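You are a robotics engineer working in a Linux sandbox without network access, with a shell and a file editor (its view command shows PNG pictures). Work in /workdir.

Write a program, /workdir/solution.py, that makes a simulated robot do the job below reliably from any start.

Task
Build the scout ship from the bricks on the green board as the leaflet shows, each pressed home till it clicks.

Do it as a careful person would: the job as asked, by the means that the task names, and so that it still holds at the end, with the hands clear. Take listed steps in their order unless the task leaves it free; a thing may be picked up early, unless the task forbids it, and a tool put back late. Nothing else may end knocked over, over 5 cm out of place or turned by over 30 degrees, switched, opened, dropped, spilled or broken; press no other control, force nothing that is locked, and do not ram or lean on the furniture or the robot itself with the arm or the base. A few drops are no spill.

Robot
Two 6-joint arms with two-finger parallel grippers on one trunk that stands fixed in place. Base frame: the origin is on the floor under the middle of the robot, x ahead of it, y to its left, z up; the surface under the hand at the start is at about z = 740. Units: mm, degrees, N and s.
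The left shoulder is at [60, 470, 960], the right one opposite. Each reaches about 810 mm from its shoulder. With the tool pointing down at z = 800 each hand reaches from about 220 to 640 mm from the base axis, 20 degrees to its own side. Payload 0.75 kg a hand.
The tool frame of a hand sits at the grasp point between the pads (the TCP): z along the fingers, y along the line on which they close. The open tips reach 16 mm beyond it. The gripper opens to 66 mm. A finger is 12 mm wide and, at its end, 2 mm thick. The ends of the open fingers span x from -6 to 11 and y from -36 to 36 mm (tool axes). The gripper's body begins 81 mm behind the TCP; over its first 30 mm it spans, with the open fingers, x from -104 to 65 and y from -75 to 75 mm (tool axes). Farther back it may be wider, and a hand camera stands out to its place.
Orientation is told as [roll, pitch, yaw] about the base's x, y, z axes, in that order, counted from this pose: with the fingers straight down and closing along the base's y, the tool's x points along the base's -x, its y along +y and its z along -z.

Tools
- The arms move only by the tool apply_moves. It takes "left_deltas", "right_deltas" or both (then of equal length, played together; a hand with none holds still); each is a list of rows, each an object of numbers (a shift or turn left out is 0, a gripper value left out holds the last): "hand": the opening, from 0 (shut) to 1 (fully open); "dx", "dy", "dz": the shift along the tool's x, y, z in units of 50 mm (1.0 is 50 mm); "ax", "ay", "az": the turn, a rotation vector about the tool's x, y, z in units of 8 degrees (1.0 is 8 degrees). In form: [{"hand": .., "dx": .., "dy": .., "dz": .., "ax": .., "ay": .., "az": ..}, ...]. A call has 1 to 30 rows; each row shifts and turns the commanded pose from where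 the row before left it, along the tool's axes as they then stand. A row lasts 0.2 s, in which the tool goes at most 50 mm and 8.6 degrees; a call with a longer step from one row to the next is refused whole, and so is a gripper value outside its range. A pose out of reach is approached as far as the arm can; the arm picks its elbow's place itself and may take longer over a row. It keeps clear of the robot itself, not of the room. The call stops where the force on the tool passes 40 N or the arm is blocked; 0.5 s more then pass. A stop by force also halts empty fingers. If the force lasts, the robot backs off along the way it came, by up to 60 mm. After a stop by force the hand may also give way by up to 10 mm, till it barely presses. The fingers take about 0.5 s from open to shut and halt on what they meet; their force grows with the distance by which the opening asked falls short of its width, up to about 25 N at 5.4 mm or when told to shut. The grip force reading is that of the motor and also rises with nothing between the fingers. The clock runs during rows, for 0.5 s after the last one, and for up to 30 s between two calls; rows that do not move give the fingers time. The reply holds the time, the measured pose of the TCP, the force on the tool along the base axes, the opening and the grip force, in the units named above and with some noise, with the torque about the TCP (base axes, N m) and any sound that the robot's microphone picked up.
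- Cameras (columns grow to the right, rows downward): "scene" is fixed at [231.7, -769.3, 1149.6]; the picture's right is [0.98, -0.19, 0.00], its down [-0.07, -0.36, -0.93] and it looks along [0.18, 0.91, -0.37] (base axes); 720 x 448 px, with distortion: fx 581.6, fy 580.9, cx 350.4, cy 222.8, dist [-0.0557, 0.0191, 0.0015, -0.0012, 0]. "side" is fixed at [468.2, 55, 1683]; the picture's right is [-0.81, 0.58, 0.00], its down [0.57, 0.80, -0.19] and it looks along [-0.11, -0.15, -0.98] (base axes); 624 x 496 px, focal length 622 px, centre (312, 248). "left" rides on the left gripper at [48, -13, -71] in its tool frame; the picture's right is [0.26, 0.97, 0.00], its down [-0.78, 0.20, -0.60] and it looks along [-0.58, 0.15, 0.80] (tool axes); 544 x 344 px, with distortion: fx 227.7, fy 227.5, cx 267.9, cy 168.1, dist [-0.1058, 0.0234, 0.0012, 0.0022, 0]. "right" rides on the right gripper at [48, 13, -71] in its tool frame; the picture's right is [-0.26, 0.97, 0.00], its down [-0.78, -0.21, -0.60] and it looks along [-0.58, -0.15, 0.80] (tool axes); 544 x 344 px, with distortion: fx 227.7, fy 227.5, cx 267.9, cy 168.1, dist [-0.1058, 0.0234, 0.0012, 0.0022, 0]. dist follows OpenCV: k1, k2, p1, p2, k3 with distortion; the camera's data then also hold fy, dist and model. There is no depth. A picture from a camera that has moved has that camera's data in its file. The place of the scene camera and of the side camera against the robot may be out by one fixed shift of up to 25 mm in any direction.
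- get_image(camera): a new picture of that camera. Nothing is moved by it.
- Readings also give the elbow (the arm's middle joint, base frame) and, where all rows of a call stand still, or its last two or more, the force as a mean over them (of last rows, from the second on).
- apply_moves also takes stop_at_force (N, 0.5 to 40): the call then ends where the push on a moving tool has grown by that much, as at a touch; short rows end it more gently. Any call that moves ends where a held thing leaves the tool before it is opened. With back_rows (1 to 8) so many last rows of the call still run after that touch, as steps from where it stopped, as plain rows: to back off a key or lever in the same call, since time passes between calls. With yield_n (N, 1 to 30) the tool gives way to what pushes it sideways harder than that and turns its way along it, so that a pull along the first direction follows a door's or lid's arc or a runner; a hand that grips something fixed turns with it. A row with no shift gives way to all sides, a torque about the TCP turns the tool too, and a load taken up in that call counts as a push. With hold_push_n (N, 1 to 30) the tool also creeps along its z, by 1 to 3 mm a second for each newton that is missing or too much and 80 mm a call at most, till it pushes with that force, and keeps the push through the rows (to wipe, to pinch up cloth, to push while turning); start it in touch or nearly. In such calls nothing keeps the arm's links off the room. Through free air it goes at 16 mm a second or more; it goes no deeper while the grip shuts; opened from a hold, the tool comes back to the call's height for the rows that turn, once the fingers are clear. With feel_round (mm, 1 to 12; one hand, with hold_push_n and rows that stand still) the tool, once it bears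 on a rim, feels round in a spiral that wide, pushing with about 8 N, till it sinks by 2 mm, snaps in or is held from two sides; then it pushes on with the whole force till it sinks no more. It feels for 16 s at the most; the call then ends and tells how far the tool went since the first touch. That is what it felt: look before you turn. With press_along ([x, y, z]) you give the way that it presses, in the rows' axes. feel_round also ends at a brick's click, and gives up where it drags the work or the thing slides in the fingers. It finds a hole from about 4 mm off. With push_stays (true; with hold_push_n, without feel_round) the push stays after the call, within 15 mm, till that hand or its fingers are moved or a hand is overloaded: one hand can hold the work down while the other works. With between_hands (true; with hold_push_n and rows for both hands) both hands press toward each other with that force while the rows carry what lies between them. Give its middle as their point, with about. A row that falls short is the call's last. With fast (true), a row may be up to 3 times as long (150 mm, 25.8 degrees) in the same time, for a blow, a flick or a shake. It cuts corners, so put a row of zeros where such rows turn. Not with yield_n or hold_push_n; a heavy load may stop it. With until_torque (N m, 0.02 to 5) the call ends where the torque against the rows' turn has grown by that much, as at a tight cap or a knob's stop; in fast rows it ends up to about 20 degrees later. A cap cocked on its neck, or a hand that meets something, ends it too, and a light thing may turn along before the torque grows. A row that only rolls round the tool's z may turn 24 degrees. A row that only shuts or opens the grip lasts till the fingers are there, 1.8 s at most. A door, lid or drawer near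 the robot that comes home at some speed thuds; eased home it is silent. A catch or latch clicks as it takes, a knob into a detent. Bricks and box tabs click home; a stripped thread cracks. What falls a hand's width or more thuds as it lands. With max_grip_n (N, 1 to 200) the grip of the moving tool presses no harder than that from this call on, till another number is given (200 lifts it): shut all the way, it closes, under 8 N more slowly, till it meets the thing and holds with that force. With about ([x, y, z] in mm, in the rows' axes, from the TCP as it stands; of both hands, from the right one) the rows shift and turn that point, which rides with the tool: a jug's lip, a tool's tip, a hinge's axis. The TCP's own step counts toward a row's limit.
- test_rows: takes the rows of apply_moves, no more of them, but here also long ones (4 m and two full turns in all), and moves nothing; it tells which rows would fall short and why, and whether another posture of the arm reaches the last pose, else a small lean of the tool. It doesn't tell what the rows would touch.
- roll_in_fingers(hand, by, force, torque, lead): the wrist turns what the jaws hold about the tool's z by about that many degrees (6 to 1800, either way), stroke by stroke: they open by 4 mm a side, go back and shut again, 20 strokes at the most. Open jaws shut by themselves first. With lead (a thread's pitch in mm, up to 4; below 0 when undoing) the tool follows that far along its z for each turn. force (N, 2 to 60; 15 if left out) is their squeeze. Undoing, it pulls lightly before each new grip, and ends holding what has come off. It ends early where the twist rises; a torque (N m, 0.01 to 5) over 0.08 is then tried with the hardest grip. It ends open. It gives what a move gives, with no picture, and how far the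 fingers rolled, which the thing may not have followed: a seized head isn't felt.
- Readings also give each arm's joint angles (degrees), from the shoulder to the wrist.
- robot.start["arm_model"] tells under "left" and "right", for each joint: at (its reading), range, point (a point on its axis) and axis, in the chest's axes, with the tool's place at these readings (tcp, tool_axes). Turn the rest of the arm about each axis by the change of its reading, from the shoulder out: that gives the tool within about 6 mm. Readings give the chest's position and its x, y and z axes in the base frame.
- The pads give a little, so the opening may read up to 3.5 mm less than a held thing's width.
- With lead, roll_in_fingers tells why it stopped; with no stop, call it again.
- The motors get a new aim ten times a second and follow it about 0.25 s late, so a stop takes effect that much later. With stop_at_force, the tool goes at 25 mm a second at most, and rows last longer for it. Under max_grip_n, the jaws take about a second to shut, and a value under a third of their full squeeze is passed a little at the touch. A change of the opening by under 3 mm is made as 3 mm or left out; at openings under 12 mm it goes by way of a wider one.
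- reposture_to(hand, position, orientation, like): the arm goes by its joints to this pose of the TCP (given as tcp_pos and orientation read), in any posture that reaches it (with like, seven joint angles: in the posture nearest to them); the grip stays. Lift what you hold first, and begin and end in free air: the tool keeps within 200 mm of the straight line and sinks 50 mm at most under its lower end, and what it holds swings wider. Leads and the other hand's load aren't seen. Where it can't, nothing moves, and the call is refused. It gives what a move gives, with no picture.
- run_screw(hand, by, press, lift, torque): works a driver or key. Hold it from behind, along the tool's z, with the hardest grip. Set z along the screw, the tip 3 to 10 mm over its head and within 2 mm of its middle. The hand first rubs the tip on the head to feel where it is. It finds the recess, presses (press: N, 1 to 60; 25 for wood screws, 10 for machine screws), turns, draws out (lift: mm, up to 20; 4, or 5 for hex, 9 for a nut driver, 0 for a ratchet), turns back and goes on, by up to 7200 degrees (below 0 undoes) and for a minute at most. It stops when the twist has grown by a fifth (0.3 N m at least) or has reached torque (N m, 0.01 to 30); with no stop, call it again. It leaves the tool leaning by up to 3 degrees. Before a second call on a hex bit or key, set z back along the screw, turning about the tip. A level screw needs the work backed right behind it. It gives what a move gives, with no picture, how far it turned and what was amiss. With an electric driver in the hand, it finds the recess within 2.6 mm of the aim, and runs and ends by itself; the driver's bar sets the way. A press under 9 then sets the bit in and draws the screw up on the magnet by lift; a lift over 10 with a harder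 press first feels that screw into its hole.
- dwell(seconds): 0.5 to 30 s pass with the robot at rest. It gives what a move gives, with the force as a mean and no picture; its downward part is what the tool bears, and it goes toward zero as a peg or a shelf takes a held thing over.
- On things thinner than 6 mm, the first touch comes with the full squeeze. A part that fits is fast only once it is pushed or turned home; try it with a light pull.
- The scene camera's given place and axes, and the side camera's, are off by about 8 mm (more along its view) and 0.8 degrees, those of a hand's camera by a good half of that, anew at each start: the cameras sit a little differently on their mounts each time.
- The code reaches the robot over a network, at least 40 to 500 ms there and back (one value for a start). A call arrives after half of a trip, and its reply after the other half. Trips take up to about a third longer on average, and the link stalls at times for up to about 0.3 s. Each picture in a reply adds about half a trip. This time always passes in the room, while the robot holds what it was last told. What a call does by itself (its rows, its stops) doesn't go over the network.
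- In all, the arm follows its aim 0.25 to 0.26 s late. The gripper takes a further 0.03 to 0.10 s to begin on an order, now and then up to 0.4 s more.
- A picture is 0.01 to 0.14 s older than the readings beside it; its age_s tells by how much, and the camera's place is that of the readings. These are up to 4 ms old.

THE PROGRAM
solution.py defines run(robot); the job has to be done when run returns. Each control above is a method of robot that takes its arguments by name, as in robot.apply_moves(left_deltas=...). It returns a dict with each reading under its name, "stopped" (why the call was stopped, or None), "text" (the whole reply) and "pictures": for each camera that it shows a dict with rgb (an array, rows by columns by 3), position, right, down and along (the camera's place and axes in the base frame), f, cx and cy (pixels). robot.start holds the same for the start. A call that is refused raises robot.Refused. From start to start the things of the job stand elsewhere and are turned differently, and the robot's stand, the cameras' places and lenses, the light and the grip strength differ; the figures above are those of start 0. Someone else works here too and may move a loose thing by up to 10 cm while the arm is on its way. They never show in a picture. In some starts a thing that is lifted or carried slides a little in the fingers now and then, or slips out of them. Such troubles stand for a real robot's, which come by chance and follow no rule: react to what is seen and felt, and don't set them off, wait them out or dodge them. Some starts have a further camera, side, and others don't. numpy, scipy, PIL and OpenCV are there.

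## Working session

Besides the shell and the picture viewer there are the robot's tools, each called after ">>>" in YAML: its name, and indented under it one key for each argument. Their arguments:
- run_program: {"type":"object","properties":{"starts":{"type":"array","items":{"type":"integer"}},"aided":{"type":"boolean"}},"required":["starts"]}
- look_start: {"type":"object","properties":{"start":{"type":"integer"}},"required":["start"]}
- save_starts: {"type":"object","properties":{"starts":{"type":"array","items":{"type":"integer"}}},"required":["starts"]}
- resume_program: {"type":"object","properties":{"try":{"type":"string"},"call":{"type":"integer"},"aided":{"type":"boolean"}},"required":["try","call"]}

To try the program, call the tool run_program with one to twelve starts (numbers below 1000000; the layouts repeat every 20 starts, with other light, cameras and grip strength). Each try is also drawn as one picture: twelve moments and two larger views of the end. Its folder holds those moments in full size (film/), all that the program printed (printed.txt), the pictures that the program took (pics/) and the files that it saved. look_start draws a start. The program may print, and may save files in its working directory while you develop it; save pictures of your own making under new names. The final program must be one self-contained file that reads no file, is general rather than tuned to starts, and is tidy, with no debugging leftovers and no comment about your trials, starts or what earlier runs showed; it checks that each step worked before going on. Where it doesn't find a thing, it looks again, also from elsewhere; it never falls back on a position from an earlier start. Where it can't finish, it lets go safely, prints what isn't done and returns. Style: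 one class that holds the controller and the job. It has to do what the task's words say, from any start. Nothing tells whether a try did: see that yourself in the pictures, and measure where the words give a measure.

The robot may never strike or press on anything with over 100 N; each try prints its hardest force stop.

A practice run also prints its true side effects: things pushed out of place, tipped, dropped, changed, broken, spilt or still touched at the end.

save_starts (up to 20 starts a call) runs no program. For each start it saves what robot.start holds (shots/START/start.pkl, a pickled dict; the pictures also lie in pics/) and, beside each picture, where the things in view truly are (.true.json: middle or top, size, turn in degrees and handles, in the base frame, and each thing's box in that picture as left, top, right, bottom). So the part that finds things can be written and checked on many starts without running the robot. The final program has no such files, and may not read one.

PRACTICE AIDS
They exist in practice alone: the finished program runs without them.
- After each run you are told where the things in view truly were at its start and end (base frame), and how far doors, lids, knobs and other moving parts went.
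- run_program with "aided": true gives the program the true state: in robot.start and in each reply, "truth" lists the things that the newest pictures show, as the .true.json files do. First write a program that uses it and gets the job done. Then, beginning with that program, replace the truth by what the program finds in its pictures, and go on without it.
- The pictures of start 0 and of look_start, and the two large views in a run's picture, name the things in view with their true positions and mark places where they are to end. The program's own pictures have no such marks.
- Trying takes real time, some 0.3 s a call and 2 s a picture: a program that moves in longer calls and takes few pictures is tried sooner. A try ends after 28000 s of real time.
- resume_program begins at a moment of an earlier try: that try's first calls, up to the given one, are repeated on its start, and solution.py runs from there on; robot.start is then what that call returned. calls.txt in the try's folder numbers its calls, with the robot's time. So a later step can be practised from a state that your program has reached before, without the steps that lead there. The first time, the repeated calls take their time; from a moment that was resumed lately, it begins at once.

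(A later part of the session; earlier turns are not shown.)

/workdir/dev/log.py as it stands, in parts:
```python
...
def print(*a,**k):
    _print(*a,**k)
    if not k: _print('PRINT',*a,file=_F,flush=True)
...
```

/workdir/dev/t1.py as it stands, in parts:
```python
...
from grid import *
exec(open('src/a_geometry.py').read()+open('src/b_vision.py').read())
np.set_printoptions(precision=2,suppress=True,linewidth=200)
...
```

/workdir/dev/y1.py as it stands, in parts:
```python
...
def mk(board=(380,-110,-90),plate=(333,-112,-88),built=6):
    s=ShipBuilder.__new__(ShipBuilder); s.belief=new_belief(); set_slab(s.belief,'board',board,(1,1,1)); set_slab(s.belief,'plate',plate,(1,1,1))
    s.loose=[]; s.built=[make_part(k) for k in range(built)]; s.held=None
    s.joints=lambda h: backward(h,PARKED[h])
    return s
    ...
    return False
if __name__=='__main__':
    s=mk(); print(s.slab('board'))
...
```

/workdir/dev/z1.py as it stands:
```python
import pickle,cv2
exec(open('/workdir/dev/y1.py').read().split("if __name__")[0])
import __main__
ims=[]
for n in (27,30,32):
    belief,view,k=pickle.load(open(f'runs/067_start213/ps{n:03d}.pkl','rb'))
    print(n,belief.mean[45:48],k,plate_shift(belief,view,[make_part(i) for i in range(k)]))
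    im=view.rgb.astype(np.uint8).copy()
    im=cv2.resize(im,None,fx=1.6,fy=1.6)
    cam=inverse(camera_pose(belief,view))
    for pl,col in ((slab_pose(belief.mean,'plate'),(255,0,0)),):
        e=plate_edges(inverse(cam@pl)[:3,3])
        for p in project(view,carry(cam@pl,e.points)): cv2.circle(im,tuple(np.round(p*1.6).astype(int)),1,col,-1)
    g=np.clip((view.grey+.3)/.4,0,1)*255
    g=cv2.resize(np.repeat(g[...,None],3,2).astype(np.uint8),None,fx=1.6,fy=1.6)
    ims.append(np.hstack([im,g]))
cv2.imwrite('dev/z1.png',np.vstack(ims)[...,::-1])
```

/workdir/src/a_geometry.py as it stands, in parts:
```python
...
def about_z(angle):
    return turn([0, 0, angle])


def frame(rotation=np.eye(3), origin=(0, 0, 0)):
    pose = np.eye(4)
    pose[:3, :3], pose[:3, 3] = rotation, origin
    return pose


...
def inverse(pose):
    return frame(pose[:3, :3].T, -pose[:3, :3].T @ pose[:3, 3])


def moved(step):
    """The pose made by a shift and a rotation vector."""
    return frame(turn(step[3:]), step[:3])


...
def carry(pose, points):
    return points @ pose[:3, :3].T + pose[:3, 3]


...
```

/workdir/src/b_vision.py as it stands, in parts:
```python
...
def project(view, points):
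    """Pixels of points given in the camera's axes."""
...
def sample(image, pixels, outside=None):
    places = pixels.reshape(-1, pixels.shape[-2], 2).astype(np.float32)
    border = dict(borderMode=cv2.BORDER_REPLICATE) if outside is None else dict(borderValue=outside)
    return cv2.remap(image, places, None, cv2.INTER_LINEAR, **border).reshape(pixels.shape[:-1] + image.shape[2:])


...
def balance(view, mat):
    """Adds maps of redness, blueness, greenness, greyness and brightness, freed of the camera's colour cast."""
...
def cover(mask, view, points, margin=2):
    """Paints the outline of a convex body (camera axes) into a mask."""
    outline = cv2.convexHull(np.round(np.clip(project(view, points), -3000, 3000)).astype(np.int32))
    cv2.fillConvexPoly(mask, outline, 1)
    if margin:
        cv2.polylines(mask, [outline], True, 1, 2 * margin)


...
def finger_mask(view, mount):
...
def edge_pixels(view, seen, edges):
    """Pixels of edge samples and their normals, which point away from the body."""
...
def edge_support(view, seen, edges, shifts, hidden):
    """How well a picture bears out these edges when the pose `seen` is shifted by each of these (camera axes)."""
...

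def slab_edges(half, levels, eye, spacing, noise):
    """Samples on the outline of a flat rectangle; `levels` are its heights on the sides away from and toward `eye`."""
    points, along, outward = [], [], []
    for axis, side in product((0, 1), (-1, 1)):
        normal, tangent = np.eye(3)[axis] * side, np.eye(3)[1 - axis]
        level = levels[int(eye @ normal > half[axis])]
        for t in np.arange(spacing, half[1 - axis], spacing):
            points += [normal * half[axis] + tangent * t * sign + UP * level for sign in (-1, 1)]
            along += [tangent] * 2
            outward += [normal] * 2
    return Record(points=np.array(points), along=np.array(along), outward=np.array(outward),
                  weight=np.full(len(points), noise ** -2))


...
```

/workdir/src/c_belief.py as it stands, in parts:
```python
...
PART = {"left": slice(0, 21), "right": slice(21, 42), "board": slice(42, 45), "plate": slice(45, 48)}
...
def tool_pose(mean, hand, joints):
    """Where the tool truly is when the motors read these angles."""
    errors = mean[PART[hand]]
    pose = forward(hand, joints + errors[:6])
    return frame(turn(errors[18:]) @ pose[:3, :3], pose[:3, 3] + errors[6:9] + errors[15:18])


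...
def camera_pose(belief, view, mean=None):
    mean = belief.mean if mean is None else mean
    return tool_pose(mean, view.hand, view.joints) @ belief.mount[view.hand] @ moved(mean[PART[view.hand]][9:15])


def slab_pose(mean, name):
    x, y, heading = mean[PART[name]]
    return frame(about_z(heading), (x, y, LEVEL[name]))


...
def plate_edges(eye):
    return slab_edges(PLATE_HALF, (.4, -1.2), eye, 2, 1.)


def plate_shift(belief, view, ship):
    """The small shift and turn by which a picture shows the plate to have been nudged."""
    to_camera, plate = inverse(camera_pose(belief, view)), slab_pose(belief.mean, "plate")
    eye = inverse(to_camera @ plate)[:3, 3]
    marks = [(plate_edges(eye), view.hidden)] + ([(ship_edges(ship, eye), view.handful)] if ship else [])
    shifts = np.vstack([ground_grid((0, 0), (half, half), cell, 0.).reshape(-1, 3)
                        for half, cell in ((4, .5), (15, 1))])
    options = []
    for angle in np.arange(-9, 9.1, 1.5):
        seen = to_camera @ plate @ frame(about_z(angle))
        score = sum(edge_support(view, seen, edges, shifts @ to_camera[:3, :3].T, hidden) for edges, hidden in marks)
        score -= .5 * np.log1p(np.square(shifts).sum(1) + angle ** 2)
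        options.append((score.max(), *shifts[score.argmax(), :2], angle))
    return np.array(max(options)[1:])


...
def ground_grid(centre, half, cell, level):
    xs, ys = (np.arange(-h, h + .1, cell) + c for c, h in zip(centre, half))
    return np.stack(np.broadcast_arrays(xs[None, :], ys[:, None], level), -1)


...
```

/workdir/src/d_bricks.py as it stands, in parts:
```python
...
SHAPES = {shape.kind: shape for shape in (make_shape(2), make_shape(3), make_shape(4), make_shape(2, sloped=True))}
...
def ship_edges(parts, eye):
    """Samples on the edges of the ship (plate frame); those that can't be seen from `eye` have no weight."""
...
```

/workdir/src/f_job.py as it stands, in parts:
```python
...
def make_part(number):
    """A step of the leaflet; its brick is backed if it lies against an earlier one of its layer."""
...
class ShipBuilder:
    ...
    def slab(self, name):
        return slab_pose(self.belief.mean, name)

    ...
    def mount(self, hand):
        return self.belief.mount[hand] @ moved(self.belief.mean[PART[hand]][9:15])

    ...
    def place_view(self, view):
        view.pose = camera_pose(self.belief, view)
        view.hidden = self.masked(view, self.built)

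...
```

```bash
cd /workdir && cat > dev/z2.py <<'EOF'
import pickle,cv2,glob,sys,copy
exec(open('/workdir/dev/y1.py').read().split("if __name__")[0])
cv2.setNumThreads(1)
old_shift=plate_shift
def rim_support(view, seen, edges, shifts):
    pixels = project(view, carry(seen, edges.points) + shifts[:, None])
    across = 1.5 * edge_pixels(view, seen, edges)[1]
    fall = np.maximum(sample(view.grey, pixels - across) - sample(view.grey, pixels + across), 0)
    return ((fall / (fall + .1) - .3) * (1 - sample(view.hidden, pixels, 1))) @ edges.weight
def new_shift(belief, view, ship):
    to_camera, plate = inverse(camera_pose(belief, view)), slab_pose(belief.mean, "plate")
    eye = inverse(to_camera @ plate)[:3, 3]
    rim, bricks = plate_edges(eye), ship_edges(ship, eye) if ship else None
    shifts = np.vstack([ground_grid((0, 0), (half, half), cell, 0.).reshape(-1, 3)
                        for half, cell in ((4, .5), (15, 1))])
    options, slides = [], shifts @ to_camera[:3, :3].T
    for angle in np.arange(-9, 9.1, 1.5):
        seen = to_camera @ plate @ frame(about_z(angle))
        score = rim_support(view, seen, rim, slides) - .5 * np.log1p(np.square(shifts).sum(1) + angle ** 2)
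        if ship: score += edge_support(view, seen, bricks, slides, view.handful)
        options.append((score.max(), *shifts[score.argmax(), :2], angle))
    return np.array(max(options)[1:])
def load(f):
    d=pickle.load(open(f,'rb'))
    s=mk(); s.belief.mean=d['mean'].copy(); h=d['hand']
    s.belief.mount[h]=d['mount']@inverse(moved(d['mean'][PART[h]][9:15]))
    s.built=[make_part(k) for k in range(d['built'])]
    v=Record(hand=h,joints=d['joints'],opening=d['opening'],rgb=d['rgb'].astype(np.float32),focal=d['focal'],centre=d['centre'],lens=d['lens'])
    return s,v,d
def job(f):
    s,v,d=load(f); h=v.hand
    rng=np.random.default_rng(abs(hash(f))%10**6)
    balance(v,d['mat']); v.fingers=finger_mask(v,s.belief.mount[h]); v.handful=v.fingers.copy()
    if d['held']: cover(v.handful,v,carry(inverse(s.mount(h))@d['held'][2],SHAPES[d['held'][1]].hull),5)
    true=s.belief.mean[45:48].copy(); out=[]
    for size in (.7,4):
        s.belief.mean[45:48]=true+rng.normal(size=3)*[size,size,size*.5]
        s.place_view(v)
        e0=s.belief.mean[45:48]-true
        out.append([e0]+[e0+fn(s.belief,v,s.built) for fn in(old_shift,new_shift)])
    return f,d['built'],np.array(out)
if __name__=='__main__':
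    np.set_printoptions(precision=1,suppress=True,linewidth=200)
    for n in (27,30,32):
        belief,view,k=pickle.load(open(f'runs/067_start213/ps{n:03d}.pkl','rb'))
        print(n,belief.mean[45:48],belief.mean[45:48]+new_shift(belief,view,[]))
    fs=[]
    for r in sorted(glob.glob('runs/05[89]_*')):
        c=[]
        for f in sorted(glob.glob(r+'/v*.pkl'))[20:]:
            d=pickle.load(open(f,'rb')); p=d['pose'][:3,3]
            tcp=tool_pose(d['mean'],d['hand'],d['joints'])[:3,3]
            if np.linalg.norm(tcp[:2]-d['mean'][45:47])<40 and tcp[2]<810: c.append((f,d['built']))
        early=[f for f,b in c if b<2]; late=[f for f,b in c if b>=2]
        fs+=early[:8]+late[::max(1,len(late)//5)][:5]
    print(len(fs),flush=True)
    from multiprocessing import Pool
    with Pool(2) as p: R=p.map(job,fs)
    pickle.dump(R,open('dev/z2.pkl','wb'))
    for i,name in enumerate(('small','large')):
        for j,n in enumerate(('none','old','new')):
            e=np.array([np.linalg.norm(r[2][i,j,:2]) for r in R]); a=np.array([abs(r[2][i,j,2]) for r in R])
            print(name,n,'median',np.median(e).round(2),'p90',np.percentile(e,90).round(2),'>2',(e>2).sum(),'>4',(e>4).sum(),'ang>2',(a>2).sum())
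    for f,b,o in R:
        for i in range(2):
            if max(np.linalg.norm(o[i,1,:2]),np.linalg.norm(o[i,2,:2]))>2: print(f,b,i,*o[i])
EOF
time OMP_NUM_THREADS=1 python3 dev/z2.py
```

```text
27 [384.7  -8.5  91.3] [384.2  -8.5  91.3]
30 [384.  -18.1  91.1] [384.  -18.1  91.1]
32 [383.7  -3.2  91.2] [383.7  -8.2  91.2]
273
small none median 0.88 p90 1.51 >2 7 >4 0 ang>2 0
small old median 0.23 p90 0.41 >2 1 >4 1 ang>2 0
small new median 0.21 p90 0.36 >2 1 >4 1 ang>2 0
large none median 4.88 p90 8.65 >2 246 >4 167 ang>2 82
large old median 0.34 p90 0.6 >2 5 >4 4 ang>2 0
large new median 0.31 p90 0.57 >2 2 >4 2 ang>2 0
runs/058_start142/v029.pkl 0 1 [ 1.2  6.5 -0.3] [-3.8  1.5 -0.3] [ 1.2 -0.5 -0.3]
runs/058_start183/v020.pkl 0 1 [-0.9  2.   1.2] [ 0.1  3.  -0.3] [ 0.1  1.  -0.3]
runs/059_start191/v020.pkl 0 1 [6.5 2.7 0.2] [ 5.  -0.3  0.2] [ 6.5 -0.3  0.2]
runs/059_start192/v028.pkl 0 1 [ 3.8  1.7 -1.7] [-0.2  4.7 -0.2] [-0.2  0.2 -0.2]
runs/059_start197/v029.pkl 0 0 [ 0.3 -0.5 -0.1] [ 5.3 -7.5 -0.1] [-12.7   4.5  -0.1]
runs/059_start197/v029.pkl 0 1 [-2.   1.9  1. ] [-12.   -3.1   1. ] [-12.    3.9  -0.5]
real	2m24.997s
user	4m31.574s
sys	0m8.648s
```

```bash
cd /workdir && cat > dev/z3.py <<'EOF'
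exec(open('/workdir/dev/z2.py').read().split("\nif __name__")[0])
ims=[]
for f in sys.argv[1:]:
    s,v,d=load(f); h=v.hand
    balance(v,d['mat']); v.fingers=finger_mask(v,s.belief.mount[h]); v.handful=v.fingers.copy()
    if d['held']: cover(v.handful,v,carry(inverse(s.mount(h))@d['held'][2],SHAPES[d['held'][1]].hull),5)
    s.place_view(v); print(f,d['mean'][42:48],d['held'] and d['held'][:2],new_shift(s.belief,v,s.built))
    im=cv2.resize(v.rgb.astype(np.uint8),None,fx=1.6,fy=1.6)
    cam=inverse(v.pose); pl=s.slab('plate')
    e=plate_edges(inverse(cam@pl)[:3,3])
    for p in project(v,carry(cam@pl,e.points)): cv2.circle(im,tuple(int(x) for x in np.round(p*1.6)),1,(255,0,0),-1)
    g=np.clip((v.grey+.3)/.4,0,1)*255*(1-.5*v.hidden)
    g=cv2.resize(np.repeat(g[...,None],3,2).astype(np.uint8),None,fx=1.6,fy=1.6)
    ims.append(np.hstack([im,g]))
cv2.imwrite('dev/z3.png',np.vstack(ims)[...,::-1])
EOF
python3 dev/z3.py runs/059_start197/v029.pkl runs/059_start191/v020.pkl; grep -n "view 2[6-9]\|view 3[0-3]" runs/059_start197/o.txt
```

```text
runs/059_start197/v029.pkl [427.62241736 -11.25342144 -90.03546817 378.6328305  -10.36735754
  91.15945418] ('white', '2x4') [-12.   4.   0.]
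runs/059_start191/v020.pkl [433.07207133 -62.31280952 -90.18094455 391.10407559  11.11622165
  -2.83020187] ('white', '2x4') [0. 0. 0.]
60:  view 26 t=130 r {'b': (36, 36), 'p': (68, 68)} [427.54 -11.39 -90.03 378.31 -10.52  91.17] 10
82:  view 27 t=146 r {'b': (56, 56), 'p': (91, 91)} [427.57 -11.32 -90.04 378.53 -10.29  91.05] 11
102:  view 28 t=164 r {'b': (56, 56), 'p': (96, 96)} [427.61 -11.26 -90.04 378.65 -10.34  91.16] 11
120:  view 29 t=180 r {'b': (46, 46)} [427.62 -11.25 -90.04 378.63 -10.37  91.16] 10
130:  view 30 t=186 r {'b': (50, 50), 'p': (76, 76)} [427.61 -11.22 -90.03 379.96  -7.37  91.17] 9
146:  view 31 t=199 r {'b': (42, 42), 'p': (76, 76)} [427.64 -11.18 -90.03 380.65  -6.33  91.24] 8
152:  view 32 t=201 r {'b': (110, 110)} [427.62 -11.22 -90.04 380.62  -6.3   91.24] 8
153:  view 33 t=204 r {'b': (146, 146)} [427.68 -11.1  -90.04 380.66  -6.32  91.24] 8
```

View /workdir/dev/z3.png

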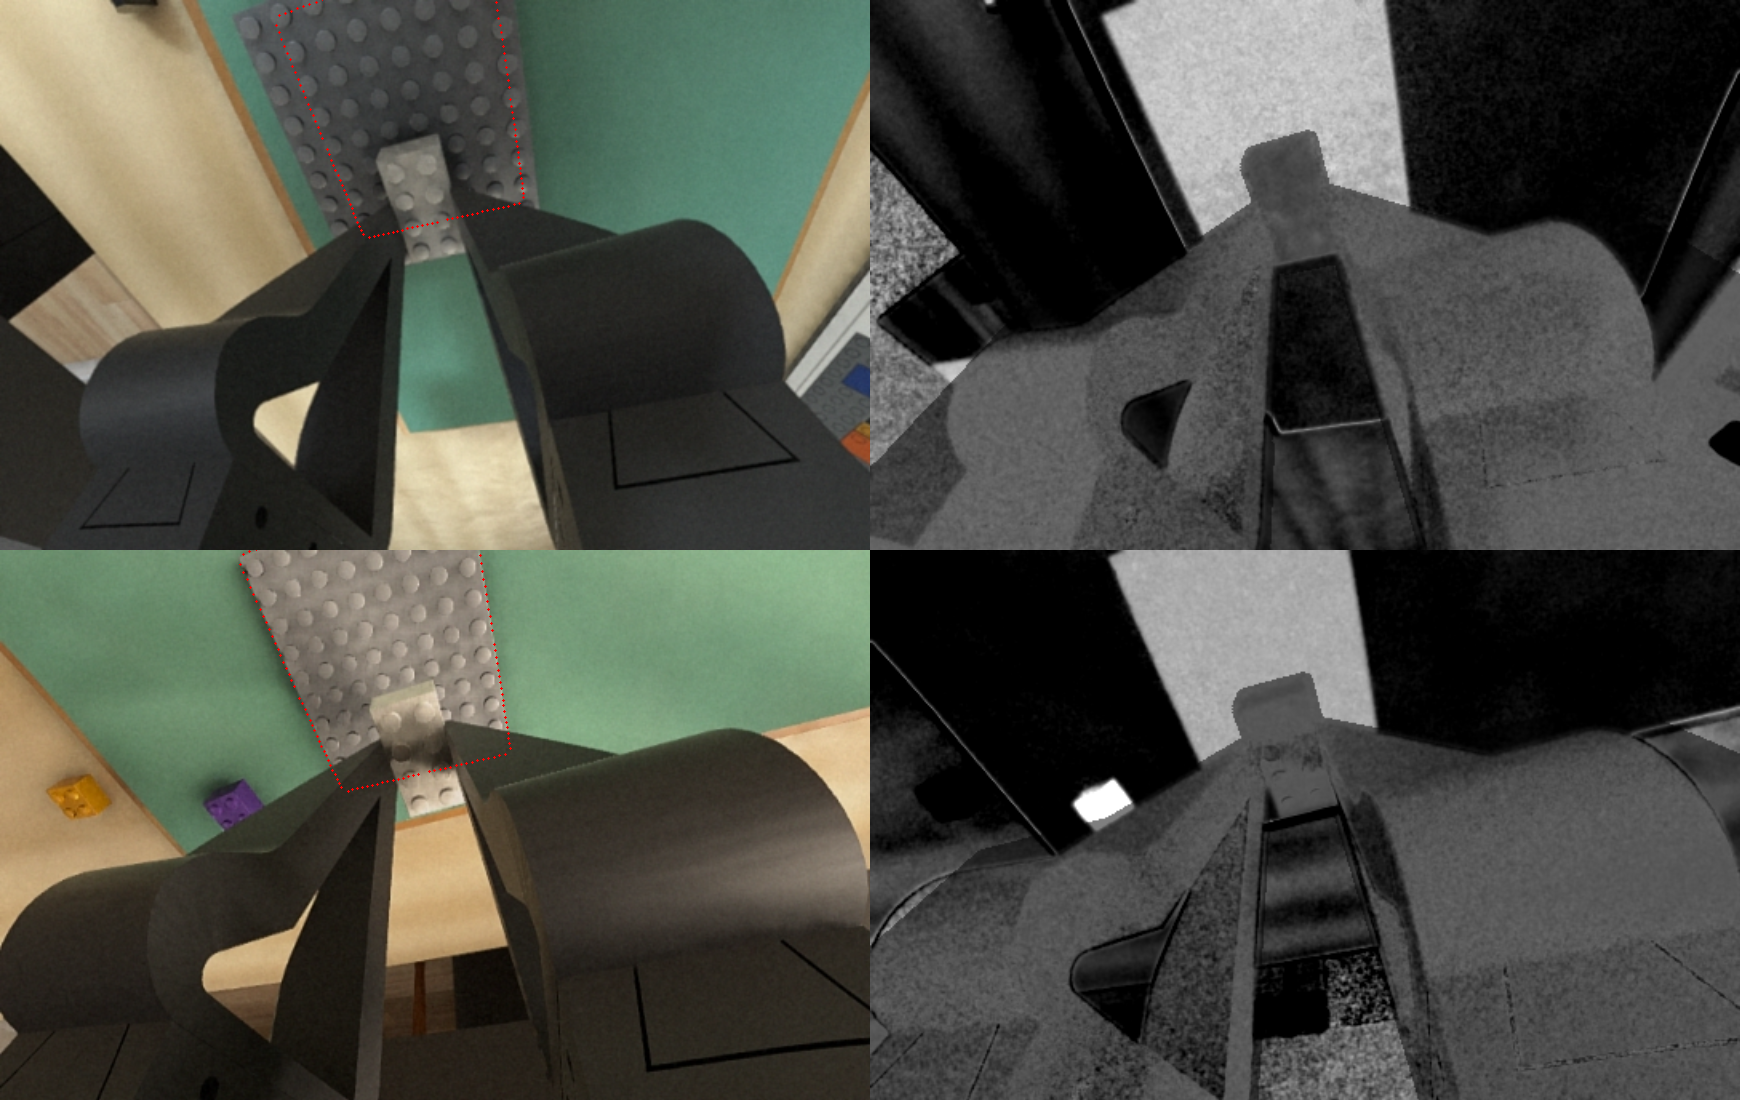

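```bash
cd /workdir && python3 - <<'EOF'
p='src/b_vision.py'; s=open(p).read()
old='''def slab_edges(half, levels, eye, spacing, noise):'''
new='''def rim_support(view, seen, edges, shifts):
    """The same for the rim of the grey plate, told by colour alone so that its studs' shadows don't count."""
    pixels = project(view, carry(seen, edges.points) + shifts[:, None])
    across = 1.5 * edge_pixels(view, seen, edges)[1]
    fall = np.maximum(sample(view.grey, pixels - across) - sample(view.grey, pixels + across), 0)
    return ((fall / (fall + .1) - .3) * (1 - sample(view.hidden, pixels, 1))) @ edges.weight


def slab_edges(half, levels, eye, spacing, noise):'''
assert s.count(old)==1; open(p,'w').write(s.replace(old,new))
p='src/c_belief.py'; s=open(p).read()
old=s[s.index("    marks = [(plate_edges(eye)"):s.index("        options.append((score.max(), *shifts[score.argmax(), :2], angle))")]
new='''    rim, bricks = plate_edges(eye), ship_edges(ship, eye) if ship else None
    shifts = np.vstack([ground_grid((0, 0), (half, half), cell, 0.).reshape(-1, 3)
                        for half, cell in ((4, .5), (15, 1))])
    slides, options = shifts @ to_camera[:3, :3].T, []
    for angle in np.arange(-9, 9.1, 1.5):
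        seen = to_camera @ plate @ frame(about_z(angle))
        score = rim_support(view, seen, rim, slides) - .5 * np.log1p(np.square(shifts).sum(1) + angle ** 2)
        if ship:
            score += edge_support(view, seen, bricks, slides, view.handful)
'''
open(p,'w').write(s.replace(old,new))
EOF
cat src/*.py > solution.py && python3 -m py_compile solution.py && diff bak/solution_066.py solution.py; awk 'length>120' solution.py | wc -l; python3 dev/z1.py; cp solution.py bak/solution_068.py; cp -r src bak/src_068
```

```text
280a281,288
> def rim_support(view, seen, edges, shifts):
>     """The same for the rim of the grey plate, told by colour alone so that its studs' shadows don't count."""
>     pixels = project(view, carry(seen, edges.points) + shifts[:, None])
>     across = 1.5 * edge_pixels(view, seen, edges)[1]
>     fall = np.maximum(sample(view.grey, pixels - across) - sample(view.grey, pixels + across), 0)
>     return ((fall / (fall + .1) - .3) * (1 - sample(view.hidden, pixels, 1))) @ edges.weight
> 
> 
398c406
<     marks = [(plate_edges(eye), view.hidden)] + ([(ship_edges(ship, eye), view.handful)] if ship else [])
---
>     rim, bricks = plate_edges(eye), ship_edges(ship, eye) if ship else None
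401c409
<     options = []
---
>     slides, options = shifts @ to_camera[:3, :3].T, []
404,405c412,414
<         score = sum(edge_support(view, seen, edges, shifts @ to_camera[:3, :3].T, hidden) for edges, hidden in marks)
<         score -= .5 * np.log1p(np.square(shifts).sum(1) + angle ** 2)
---
>         score = rim_support(view, seen, rim, slides) - .5 * np.log1p(np.square(shifts).sum(1) + angle ** 2)
>         if ship:
>             score += edge_support(view, seen, bricks, slides, view.handful)
0
27 [384.70117299  -8.49330139  91.31934403] 0 [-0.5  0.   0. ]
30 [383.95143226 -18.1333068   91.12845173] 0 [0. 0. 0.]
32 [383.74517366  -3.19372639  91.19479402] 0 [ 0. -5.  0.]
```

>>> run_program:
  starts: [213,230,231,232,233,234,235,236,237,238,239,242]

```text
start 213: the program ran to its end; ended at 966 s after 631 calls; force stops 1, the hardest at 41 N; side effects: none; picture: runs/068_start213/film.png
truly, at the start (base frame, mm): grey base plate middle [381.0, -10.0, 750.0], turned -89.0 degrees; white two-by-four brick middle [316.0, 70.0, 751.0], turned -130.0 degrees; yellow two-by-two brick middle [392.0, 134.0, 754.0], turned -168.0 degrees; orange two-by-two sloped brick middle [448.0, -94.0, 754.0], turned 32.0 degrees; blue two-by-two sloped brick middle [434.0, 261.0, 746.0], turned 55.0 degrees; blue two-by-two sloped brick middle [363.0, 54.0, 754.0], turned 65.0 degrees; white two-by-three brick middle [311.0, -105.0, 746.0], turned -88.0 degrees; black two-by-two sloped brick middle [459.0, 95.0, 754.0], turned 95.0 degrees; red two-by-two sloped brick middle [406.0, 66.0, 754.0], turned -89.0 degrees; building board middle [430.0, -10.0, 744.0], turned -90.0 degrees; purple two-by-two brick middle [356.0, 140.0, 754.0],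 turned -86.0 degrees; scout ship leaflet middle [710.0, 34.0, 873.0], turned -99.0 degrees
truly, at the end (base frame, mm): grey base plate middle [377.0, -10.0, 750.0], turned -91.0 degrees; white two-by-four brick middle [377.0, -26.0, 757.0], turned 89.0 degrees; yellow two-by-two brick middle [377.0, -2.0, 757.0], turned -91.0 degrees; orange two-by-two sloped brick middle [378.0, 14.0, 757.0], turned 89.0 degrees; blue two-by-two sloped brick middle [393.0, -27.0, 757.0], turned -1.0 degrees; blue two-by-two sloped brick middle [361.0, -26.0, 757.0], turned 179.0 degrees; white two-by-three brick middle [377.0, -30.0, 766.0], turned 89.0 degrees; black two-by-two sloped brick middle [377.0, -11.0, 766.0], turned 89.0 degrees; red two-by-two sloped brick middle [377.0, -34.0, 776.0], turned 89.0 degrees; purple two-by-two brick middle [356.0, 141.0, 754.0], turned -86.0 degrees
The scout ship is built.

start 230: the program ran to its end; ended at 710 s after 543 calls; force stops 0; side effects: none; picture: runs/068_start230/film.png
truly, at the start (base frame, mm): grey base plate middle [378.0, -1.0, 750.0], turned 142.0 degrees; white two-by-four brick middle [457.0, -156.0, 754.0], turned 41.0 degrees; yellow two-by-two brick middle [313.0, 130.0, 748.0], turned 7.0 degrees; orange two-by-two sloped brick middle [399.0, -118.0, 754.0], turned -39.0 degrees; blue two-by-two sloped brick middle [426.0, 176.0, 746.0], turned 66.0 degrees; blue two-by-two sloped brick middle [428.0, -74.0, 754.0], turned -114.0 degrees; white two-by-three brick middle [355.0, -166.0, 754.0], turned -88.0 degrees; black two-by-two sloped brick middle [336.0, -80.0, 754.0], turned 138.0 degrees; red two-by-two sloped brick middle [377.0, -77.0, 754.0], turned -146.0 degrees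; building board middle [430.0, -60.0, 744.0], turned -90.0 degrees; purple two-by-two brick middle [356.0, 90.0, 754.0], turned -86.0 degrees; scout ship leaflet middle [664.0, -113.0, 873.0], turned -88.0 degrees
truly, at the end (base frame, mm): grey base plate middle [373.0, -1.0, 750.0], turned 139.0 degrees; white two-by-four brick middle [361.0, 9.0, 757.0], turned -40.0 degrees; yellow two-by-two brick middle [379.0, -6.0, 757.0], turned -130.0 degrees; orange two-by-two sloped brick middle [391.0, -17.0, 757.0], turned -41.0 degrees; blue two-by-two sloped brick middle [351.0, -3.0, 757.0], turned -131.0 degrees; blue two-by-two sloped brick middle [371.0, 22.0, 757.0], turned 50.0 degrees; white two-by-three brick middle [358.0, 12.0, 766.0], turned -41.0 degrees; black two-by-two sloped brick middle [373.0, -1.0, 766.0], turned -41.0 degrees; red two-by-two sloped brick middle [355.0, 15.0, 776.0], turned -40.0 degrees; purple two-by-two brick middle [356.0, 90.0, 754.0], turned -86.0 degrees; building board middle [430.0, -60.0, 744.0], turned -90.0 degrees
white brick: the white brick isn't where it was
black brick: the black brick doesn't get over its seat
The scout ship is built.

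start 231: the program ran to its end; ended at 830 s after 612 calls; force stops 1, the hardest at 41 N; side effects: none; picture: runs/068_start231/film.png
truly, at the start (base frame, mm): grey base plate middle [387.0, 13.0, 750.0], turned 178.0 degrees; white two-by-four brick middle [327.0, -167.0, 754.0], turned 73.0 degrees; yellow two-by-two brick middle [379.0, 165.0, 746.0], turned -8.0 degrees; orange two-by-two sloped brick middle [440.0, -143.0, 754.0], turned 78.0 degrees; blue two-by-two sloped brick middle [531.0, 67.0, 754.0], turned -60.0 degrees; blue two-by-two sloped brick middle [480.0, -137.0, 754.0], turned -118.0 degrees; white two-by-three brick middle [317.0, -50.0, 751.0], turned -55.0 degrees; black two-by-two sloped brick middle [458.0, -173.0, 754.0], turned -8.0 degrees; red two-by-two sloped brick middle [483.0, -94.0, 754.0], turned -162.0 degrees; purple two-by-two brick middle [356.0, 91.0, 754.0], turned -86.0 degrees; building board middle [430.0, -60.0, 744.0], turned -90.0 degrees; scout ship leaflet middle [699.0, -146.0, 873.0], turned -99.0 degrees
truly, at the end (base frame, mm): grey base plate middle [381.0, 12.0, 750.0], turned 178.0 degrees; white two-by-four brick middle [365.0, 12.0, 757.0], turned 178.0 degrees; yellow two-by-two brick middle [389.0, 11.0, 757.0], turned -1.0 degrees; orange two-by-two sloped brick middle [405.0, 11.0, 757.0], turned -2.0 degrees; blue two-by-two sloped brick middle [364.0, -4.0, 757.0], turned -92.0 degrees; blue two-by-two sloped brick middle [365.0, 28.0, 757.0], turned 88.0 degrees; white two-by-three brick middle [361.0, 12.0, 766.0], turned 178.0 degrees; black two-by-two sloped brick middle [381.0, 12.0, 766.0], turned -2.0 degrees; red two-by-two sloped brick middle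 [357.0, 12.0, 776.0], turned -2.0 degrees; purple two-by-two brick middle [356.0, 91.0, 754.0], turned -86.0 degrees
The scout ship is built.

start 232: the program ran to its end; ended at 904 s after 592 calls; force stops 2, the hardest at 46 N; side effects: none; picture: runs/068_start232/film.png
truly, at the start (base frame, mm): grey base plate middle [393.0, 37.0, 750.0], turned -89.0 degrees; white two-by-four brick middle [454.0, -58.0, 754.0], turned -78.0 degrees; yellow two-by-two brick middle [363.0, 239.0, 751.0], turned -153.0 degrees; orange two-by-two sloped brick middle [411.0, 117.0, 754.0], turned 162.0 degrees; blue two-by-two sloped brick middle [444.0, 280.0, 746.0], turned -84.0 degrees; blue two-by-two sloped brick middle [377.0, 102.0, 754.0], turned -76.0 degrees; white two-by-three brick middle [310.0, 12.0, 746.0], turned 68.0 degrees; black two-by-two sloped brick middle [448.0, 149.0, 754.0], turned -171.0 degrees; red two-by-two sloped brick middle [457.0, 3.0, 754.0], turned 74.0 degrees; building board middle [442.0, 37.0, 744.0], turned -90.0 degrees; purple two-by-two brick middle [368.0, 187.0, 754.0], turned -86.0 degrees; scout ship leaflet middle [691.0, 0.0, 873.0], turned -92.0 degrees
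truly, at the end (base frame, mm): grey base plate middle [381.0, 26.0, 750.0], turned -91.0 degrees; white two-by-four brick middle [381.0, 10.0, 757.0], turned -91.0 degrees; yellow two-by-two brick middle [381.0, 34.0, 757.0], turned -91.0 degrees; orange two-by-two sloped brick middle [382.0, 50.0, 757.0], turned 89.0 degrees; blue two-by-two sloped brick middle [397.0, 9.0, 757.0], turned -1.0 degrees; blue two-by-two sloped brick middle [365.0, 10.0, 757.0], turned 179.0 degrees; white two-by-three brick middle [381.0, 6.0, 766.0], turned -91.0 degrees; black two-by-two sloped brick middle [381.0, 26.0, 766.0], turned 89.0 degrees; red two-by-two sloped brick middle [381.0, 2.0, 776.0], turned 89.0 degrees; purple two-by-two brick middle [368.0, 188.0, 754.0], turned -86.0 degrees
blue brick: the blue brick doesn't get over its seat
blue brick: the blue brick can't be built in as it sits in the fingers
The scout ship is built.

start 233: the program ran to its end; ended at 808 s after 643 calls; force stops 2, the hardest at 41 N; side effects: none; picture: runs/068_start233/film.png
truly, at the start (base frame, mm): grey base plate middle [381.0, -10.0, 750.0], turned -89.0 degrees; white two-by-four brick middle [316.0, 70.0, 751.0], turned -130.0 degrees; yellow two-by-two brick middle [392.0, 134.0, 754.0], turned -168.0 degrees; orange two-by-two sloped brick middle [448.0, -94.0, 754.0], turned 32.0 degrees; blue two-by-two sloped brick middle [434.0, 261.0, 746.0], turned 55.0 degrees; blue two-by-two sloped brick middle [363.0, 54.0, 754.0], turned 65.0 degrees; white two-by-three brick middle [311.0, -105.0, 746.0], turned -87.0 degrees; black two-by-two sloped brick middle [459.0, 95.0, 754.0], turned 95.0 degrees; red two-by-two sloped brick middle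 [406.0, 66.0, 754.0], turned -88.0 degrees; building board middle [430.0, -10.0, 744.0], turned -90.0 degrees; purple two-by-two brick middle [356.0, 141.0, 754.0], turned -86.0 degrees; scout ship leaflet middle [710.0, 34.0, 873.0], turned -99.0 degrees
truly, at the end (base frame, mm): grey base plate middle [363.0, -30.0, 750.0], turned -90.0 degrees; white two-by-four brick middle [364.0, -46.0, 757.0], turned -90.0 degrees; yellow two-by-two brick middle [363.0, -22.0, 757.0], turned -90.0 degrees; orange two-by-two sloped brick middle [363.0, -6.0, 757.0], turned 91.0 degrees; blue two-by-two sloped brick middle [380.0, -46.0, 757.0], turned 1.0 degrees; blue two-by-two sloped brick middle [348.0, -47.0, 757.0], turned -179.0 degrees; white two-by-three brick middle [364.0, -50.0, 766.0], turned 91.0 degrees; black two-by-two sloped brick middle [363.0, -30.0, 766.0], turned 91.0 degrees; red two-by-two sloped brick middle [364.0, -54.0, 776.0], turned 91.0 degrees; purple two-by-two brick middle [356.0, 141.0, 754.0], turned -86.0 degrees
The scout ship is built.

start 234: the program ran to its end; ended at 813 s after 593 calls; force stops 3, the hardest at 40 N; side effects: none; picture: runs/068_start234/film.png
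truly, at the start (base frame, mm): grey base plate middle [298.0, -170.0, 750.0], turned -134.0 degrees; white two-by-four brick middle [241.0, -265.0, 754.0], turned -136.0 degrees; yellow two-by-two brick middle [399.0, 3.0, 754.0], turned -55.0 degrees; orange two-by-two sloped brick middle [360.0, -190.0, 754.0], turned 86.0 degrees; blue two-by-two sloped brick middle [325.0, -11.0, 743.0], turned -158.0 degrees; blue two-by-two sloped brick middle [418.0, -197.0, 754.0], turned -51.0 degrees; white two-by-three brick middle [306.0, -69.0, 750.0], turned -3.0 degrees; black two-by-two sloped brick middle [427.0, -152.0, 754.0], turned 50.0 degrees; red two-by-two sloped brick middle [346.0, -235.0, 754.0], turned -133.0 degrees; purple two-by-two brick middle [386.0, -46.0, 754.0], turned -131.0 degrees; scout ship leaflet middle [487.0, -395.0, 873.0], turned -137.0 degrees; building board middle [332.0, -205.0, 744.0], turned -135.0 degrees
truly, at the end (base frame, mm): grey base plate middle [290.0, -163.0, 750.0], turned -134.0 degrees; white two-by-four brick middle [279.0, -174.0, 757.0], turned -134.0 degrees; yellow two-by-two brick middle [296.0, -157.0, 757.0], turned -44.0 degrees; orange two-by-two sloped brick middle [307.0, -146.0, 757.0], turned 46.0 degrees; blue two-by-two sloped brick middle [291.0, -185.0, 757.0], turned -44.0 degrees; blue two-by-two sloped brick middle [268.0, -163.0, 757.0], turned 136.0 degrees; white two-by-three brick middle [276.0, -177.0, 766.0], turned 46.0 degrees; black two-by-two sloped brick middle [290.0, -163.0, 766.0], turned 46.0 degrees; red two-by-two sloped brick middle [274.0, -180.0, 776.0], turned 46.0 degrees; scout ship leaflet middle [487.0, -395.0, 873.0], turned -137.0 degrees; building board middle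 [333.0, -205.0, 744.0], turned -135.0 degrees; purple two-by-two brick middle [387.0, -46.0, 754.0], turned -131.0 degrees
The scout ship is built.

start 235: the program ran to its end; ended at 915 s after 748 calls; force stops 1, the hardest at 41 N; side effects: none; picture: runs/068_start235/film.png
truly, at the start (base frame, mm): grey base plate middle [407.0, -71.0, 750.0], turned -38.0 degrees; white two-by-four brick middle [462.0, -176.0, 754.0], turned 31.0 degrees; yellow two-by-two brick middle [412.0, 188.0, 746.0], turned 35.0 degrees; orange two-by-two sloped brick middle [509.0, -59.0, 754.0], turned 88.0 degrees; blue two-by-two sloped brick middle [463.0, 90.0, 754.0], turned -83.0 degrees; blue two-by-two sloped brick middle [519.0, -107.0, 754.0], turned -101.0 degrees; white two-by-three brick middle [474.0, 32.0, 754.0], turned -151.0 degrees; black two-by-two sloped brick middle [422.0, 50.0, 754.0], turned 11.0 degrees; red two-by-two sloped brick middle [512.0, -143.0, 754.0], turned -92.0 degrees; building board middle [480.0, -60.0, 744.0], turned -90.0 degrees; purple two-by-two brick middle [406.0, 90.0, 754.0], turned -86.0 degrees
truly, at the end (base frame, mm): grey base plate middle [415.0, -63.0, 750.0], turned -35.0 degrees; white two-by-four brick middle [401.0, -54.0, 757.0], turned -35.0 degrees; yellow two-by-two brick middle [421.0, -68.0, 757.0], turned -35.0 degrees; orange two-by-two sloped brick middle [434.0, -77.0, 757.0], turned -35.0 degrees; blue two-by-two sloped brick middle [392.0, -67.0, 757.0], turned -125.0 degrees; blue two-by-two sloped brick middle [411.0, -41.0, 757.0], turned 55.0 degrees; white two-by-three brick middle [398.0, -52.0, 766.0], turned 145.0 degrees; black two-by-two sloped brick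 middle [415.0, -63.0, 766.0], turned -35.0 degrees; red two-by-two sloped brick middle [395.0, -49.0, 776.0], turned -35.0 degrees; purple two-by-two brick middle [406.0, 91.0, 754.0], turned -86.0 degrees
orange brick: the orange brick can't be built in as it sits in the fingers
blue brick: the blue brick can't be built in as it sits in the fingers
The scout ship is built.

start 236: the program ran to its end; ended at 701 s after 456 calls; force stops 3, the hardest at 41 N; side effects: none; picture: runs/068_start236/film.png
truly, at the start (base frame, mm): grey base plate middle [331.0, 90.0, 750.0], turned -89.0 degrees; white two-by-four brick middle [394.0, -17.0, 754.0], turned -44.0 degrees; yellow two-by-two brick middle [427.0, 342.0, 746.0], turned 150.0 degrees; orange two-by-two sloped brick middle [388.0, 93.0, 754.0], turned 7.0 degrees; blue two-by-two sloped brick middle [324.0, 283.0, 754.0], turned -159.0 degrees; blue two-by-two sloped brick middle [434.0, 73.0, 754.0], turned 35.0 degrees; white two-by-three brick middle [257.0, -31.0, 748.0], turned -79.0 degrees; black two-by-two sloped brick middle [309.0, 182.0, 754.0], turned 174.0 degrees; red two-by-two sloped brick middle [376.0, 27.0, 754.0], turned -4.0 degrees; building board middle [380.0, 90.0, 744.0], turned -90.0 degrees; purple two-by-two brick middle [306.0, 241.0, 754.0], turned -86.0 degrees; scout ship leaflet middle [652.0, 141.0, 873.0], turned -80.0 degrees
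truly, at the end (base frame, mm): grey base plate middle [330.0, 87.0, 750.0], turned -89.0 degrees; white two-by-four brick middle [330.0, 71.0, 757.0], turned -89.0 degrees; yellow two-by-two brick middle [330.0, 95.0, 757.0], turned -179.0 degrees; orange two-by-two sloped brick middle [329.0, 111.0, 757.0], turned 91.0 degrees; blue two-by-two sloped brick middle [346.0, 71.0, 757.0], turned 1.0 degrees; blue two-by-two sloped brick middle [314.0, 70.0, 757.0], turned -179.0 degrees; white two-by-three brick middle [330.0, 67.0, 766.0], turned 91.0 degrees; black two-by-two sloped brick middle [330.0, 87.0, 766.0], turned 91.0 degrees; red two-by-two sloped brick middle [330.0, 63.0, 776.0], turned 91.0 degrees; purple two-by-two brick middle [306.0, 240.0, 754.0], turned -86.0 degrees; building board middle [380.0, 90.0, 744.0], turned -90.0 degrees
blue brick: it can't be gripped where it lies
The scout ship is built.

start 237: the program ran to its end; ended at 1104 s after 773 calls; force stops 1, the hardest at 42 N; side effects: none; picture: runs/068_start237/film.png
truly, at the start (base frame, mm): grey base plate middle [381.0, -10.0, 750.0], turned -89.0 degrees; white two-by-four brick middle [317.0, -95.0, 751.0], turned 57.0 degrees; yellow two-by-two brick middle [438.0, 227.0, 746.0], turned -130.0 degrees; orange two-by-two sloped brick middle [426.0, -81.0, 754.0], turned 67.0 degrees; blue two-by-two sloped brick middle [334.0, 195.0, 750.0], turned 99.0 degrees; blue two-by-two sloped brick middle [485.0, 76.0, 754.0], turned 19.0 degrees; white two-by-three brick middle [417.0, 81.0, 754.0], turned -104.0 degrees; black two-by-two sloped brick middle [304.0, 54.0, 748.0], turned -23.0 degrees; red two-by-two sloped brick middle [459.0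, 33.0, 754.0], turned -79.0 degrees; purple two-by-two brick middle [356.0, 140.0, 754.0], turned -86.0 degrees; building board middle [430.0, -10.0, 744.0], turned -90.0 degrees
truly, at the end (base frame, mm): grey base plate middle [373.0, -15.0, 750.0], turned -89.0 degrees; white two-by-four brick middle [374.0, -31.0, 757.0], turned -89.0 degrees; yellow two-by-two brick middle [373.0, -7.0, 757.0], turned -89.0 degrees; orange two-by-two sloped brick middle [373.0, 9.0, 757.0], turned 91.0 degrees; blue two-by-two sloped brick middle [390.0, -30.0, 757.0], turned 1.0 degrees; blue two-by-two sloped brick middle [358.0, -31.0, 757.0], turned -179.0 degrees; white two-by-three brick middle [374.0, -35.0, 766.0], turned -89.0 degrees; black two-by-two sloped brick middle [374.0, -15.0, 766.0], turned 91.0 degrees; red two-by-two sloped brick middle [374.0, -39.0, 776.0], turned 91.0 degrees; purple two-by-two brick middle [355.0, 140.0, 754.0], turned -86.0 degrees
yellow brick: the left hand was stopped on its way
black brick: the black brick doesn't get over its seat
The scout ship is built.

start 238: the program ran to its end; ended at 553 s after 431 calls; force stops 0; side effects: none; picture: runs/068_start238/film.png
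truly, at the start (base frame, mm): grey base plate middle [341.0, -37.0, 750.0], turned -14.0 degrees; white two-by-four brick middle [358.0, -217.0, 754.0], turned -91.0 degrees; yellow two-by-two brick middle [302.0, 144.0, 746.0], turned 110.0 degrees; orange two-by-two sloped brick middle [442.0, -155.0, 754.0], turned -28.0 degrees; blue two-by-two sloped brick middle [427.0, 139.0, 746.0], turned 12.0 degrees; blue two-by-two sloped brick middle [330.0, -127.0, 754.0], turned 52.0 degrees; white two-by-three brick middle [302.0, -182.0, 754.0], turned -25.0 degrees; black two-by-two sloped brick middle [409.0, -5.0, 754.0], turned 95.0 degrees; red two-by-two sloped brick middle [394.0, -189.0, 754.0], turned 24.0 degrees; purple two-by-two brick middle [306.0, 40.0, 754.0], turned -86.0 degrees; building board middle [380.0, -110.0, 744.0], turned -90.0 degrees; scout ship leaflet middle [657.0, -133.0, 873.0], turned -103.0 degrees
truly, at the end (base frame, mm): grey base plate middle [335.0, -37.0, 750.0], turned -14.0 degrees; white two-by-four brick middle [319.0, -33.0, 757.0], turned 166.0 degrees; yellow two-by-two brick middle [343.0, -39.0, 757.0], turned -104.0 degrees; orange two-by-two sloped brick middle [358.0, -42.0, 757.0], turned -14.0 degrees; blue two-by-two sloped brick middle [316.0, -49.0, 757.0], turned -103.0 degrees; blue two-by-two sloped brick middle [323.0, -17.0, 757.0], turned 76.0 degrees; white two-by-three brick middle [316.0, -32.0, 766.0], turned -14.0 degrees; black two-by-two sloped brick middle [335.0, -37.0, 766.0], turned -14.0 degrees; red two-by-two sloped brick middle [312.0, -31.0, 776.0], turned -14.0 degrees; building board middle [379.0, -110.0, 744.0], turned -90.0 degrees; purple two-by-two brick middle [305.0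, 40.0, 754.0], turned -86.0 degrees
The scout ship is built.

start 239: the program ran to its end; ended at 618 s after 504 calls; force stops 0; side effects: none; picture: runs/068_start239/film.png
truly, at the start (base frame, mm): grey base plate middle [381.0, -10.0, 750.0], turned -89.0 degrees; white two-by-four brick middle [345.0, -106.0, 754.0], turned 160.0 degrees; yellow two-by-two brick middle [369.0, 200.0, 746.0], turned -105.0 degrees; orange two-by-two sloped brick middle [461.0, 59.0, 754.0], turned 55.0 degrees; blue two-by-two sloped brick middle [395.0, 241.0, 746.0], turned -51.0 degrees; blue two-by-two sloped brick middle [418.0, 62.0, 754.0], turned -114.0 degrees; white two-by-three brick middle [311.0, 7.0, 749.0], turned -129.0 degrees; black two-by-two sloped brick middle [439.0, -124.0, 754.0], turned -89.0 degrees; red two-by-two sloped brick middle [466.0, -23.0, 754.0], turned -178.0 degrees; purple two-by-two brick middle [356.0, 140.0, 754.0], turned -86.0 degrees; building board middle [430.0, -10.0, 744.0], turned -90.0 degrees
truly, at the end (base frame, mm): grey base plate middle [381.0, -19.0, 750.0], turned -90.0 degrees; white two-by-four brick middle [381.0, -35.0, 757.0], turned 90.0 degrees; yellow two-by-two brick middle [381.0, -11.0, 757.0], turned -90.0 degrees; orange two-by-two sloped brick middle [381.0, 5.0, 757.0], turned 90.0 degrees; blue two-by-two sloped brick middle [397.0, -35.0, 757.0], turned 0.0 degrees; blue two-by-two sloped brick middle [365.0, -35.0, 757.0], turned 180.0 degrees; white two-by-three brick middle [381.0, -39.0, 766.0], turned -90.0 degrees; black two-by-two sloped brick middle [381.0, -19.0, 766.0], turned 90.0 degrees; red two-by-two sloped brick middle [381.0, -43.0, 776.0],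 turned 90.0 degrees; purple two-by-two brick middle [356.0, 140.0, 754.0], turned -86.0 degrees
The scout ship is built.

start 242: the program ran to its end; ended at 949 s after 586 calls; force stops 2, the hardest at 41 N; side effects: none; picture: runs/068_start242/film.png
truly, at the start (base frame, mm): grey base plate middle [425.0, 24.0, 750.0], turned 160.0 degrees; white two-by-four brick middle [509.0, -129.0, 754.0], turned -116.0 degrees; yellow two-by-two brick middle [347.0, 171.0, 746.0], turned -168.0 degrees; orange two-by-two sloped brick middle [417.0, -52.0, 754.0], turned 127.0 degrees; blue two-by-two sloped brick middle [438.0, 262.0, 746.0], turned -82.0 degrees; blue two-by-two sloped brick middle [530.0, 55.0, 754.0], turned 64.0 degrees; white two-by-three brick middle [405.0, -116.0, 754.0], turned -88.0 degrees; black two-by-two sloped brick middle [468.0, 104.0, 754.0], turned 90.0 degrees; red two-by-two sloped brick middle [535.0, -31.0, 754.0], turned 133.0 degrees; purple two-by-two brick middle [406.0, 140.0, 754.0], turned -86.0 degrees; building board middle [480.0, -10.0, 744.0], turned -90.0 degrees
truly, at the end (base frame, mm): grey base plate middle [411.0, 20.0, 750.0], turned 159.0 degrees; white two-by-four brick middle [396.0, 26.0, 757.0], turned 159.0 degrees; yellow two-by-two brick middle [419.0, 17.0, 757.0], turned -21.0 degrees; orange two-by-two sloped brick middle [434.0, 12.0, 757.0], turned -21.0 degrees; blue two-by-two sloped brick middle [391.0, 11.0, 757.0], turned -111.0 degrees; blue two-by-two sloped brick middle [402.0, 41.0, 757.0], turned 69.0 degrees; white two-by-three brick middle [393.0, 28.0, 766.0], turned 159.0 degrees; black two-by-two sloped brick middle [411.0, 20.0, 766.0], turned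 -21.0 degrees; red two-by-two sloped brick middle [389.0, 29.0, 776.0], turned -21.0 degrees; purple two-by-two brick middle [406.0, 141.0, 754.0], turned -86.0 degrees
The scout ship is built.
```

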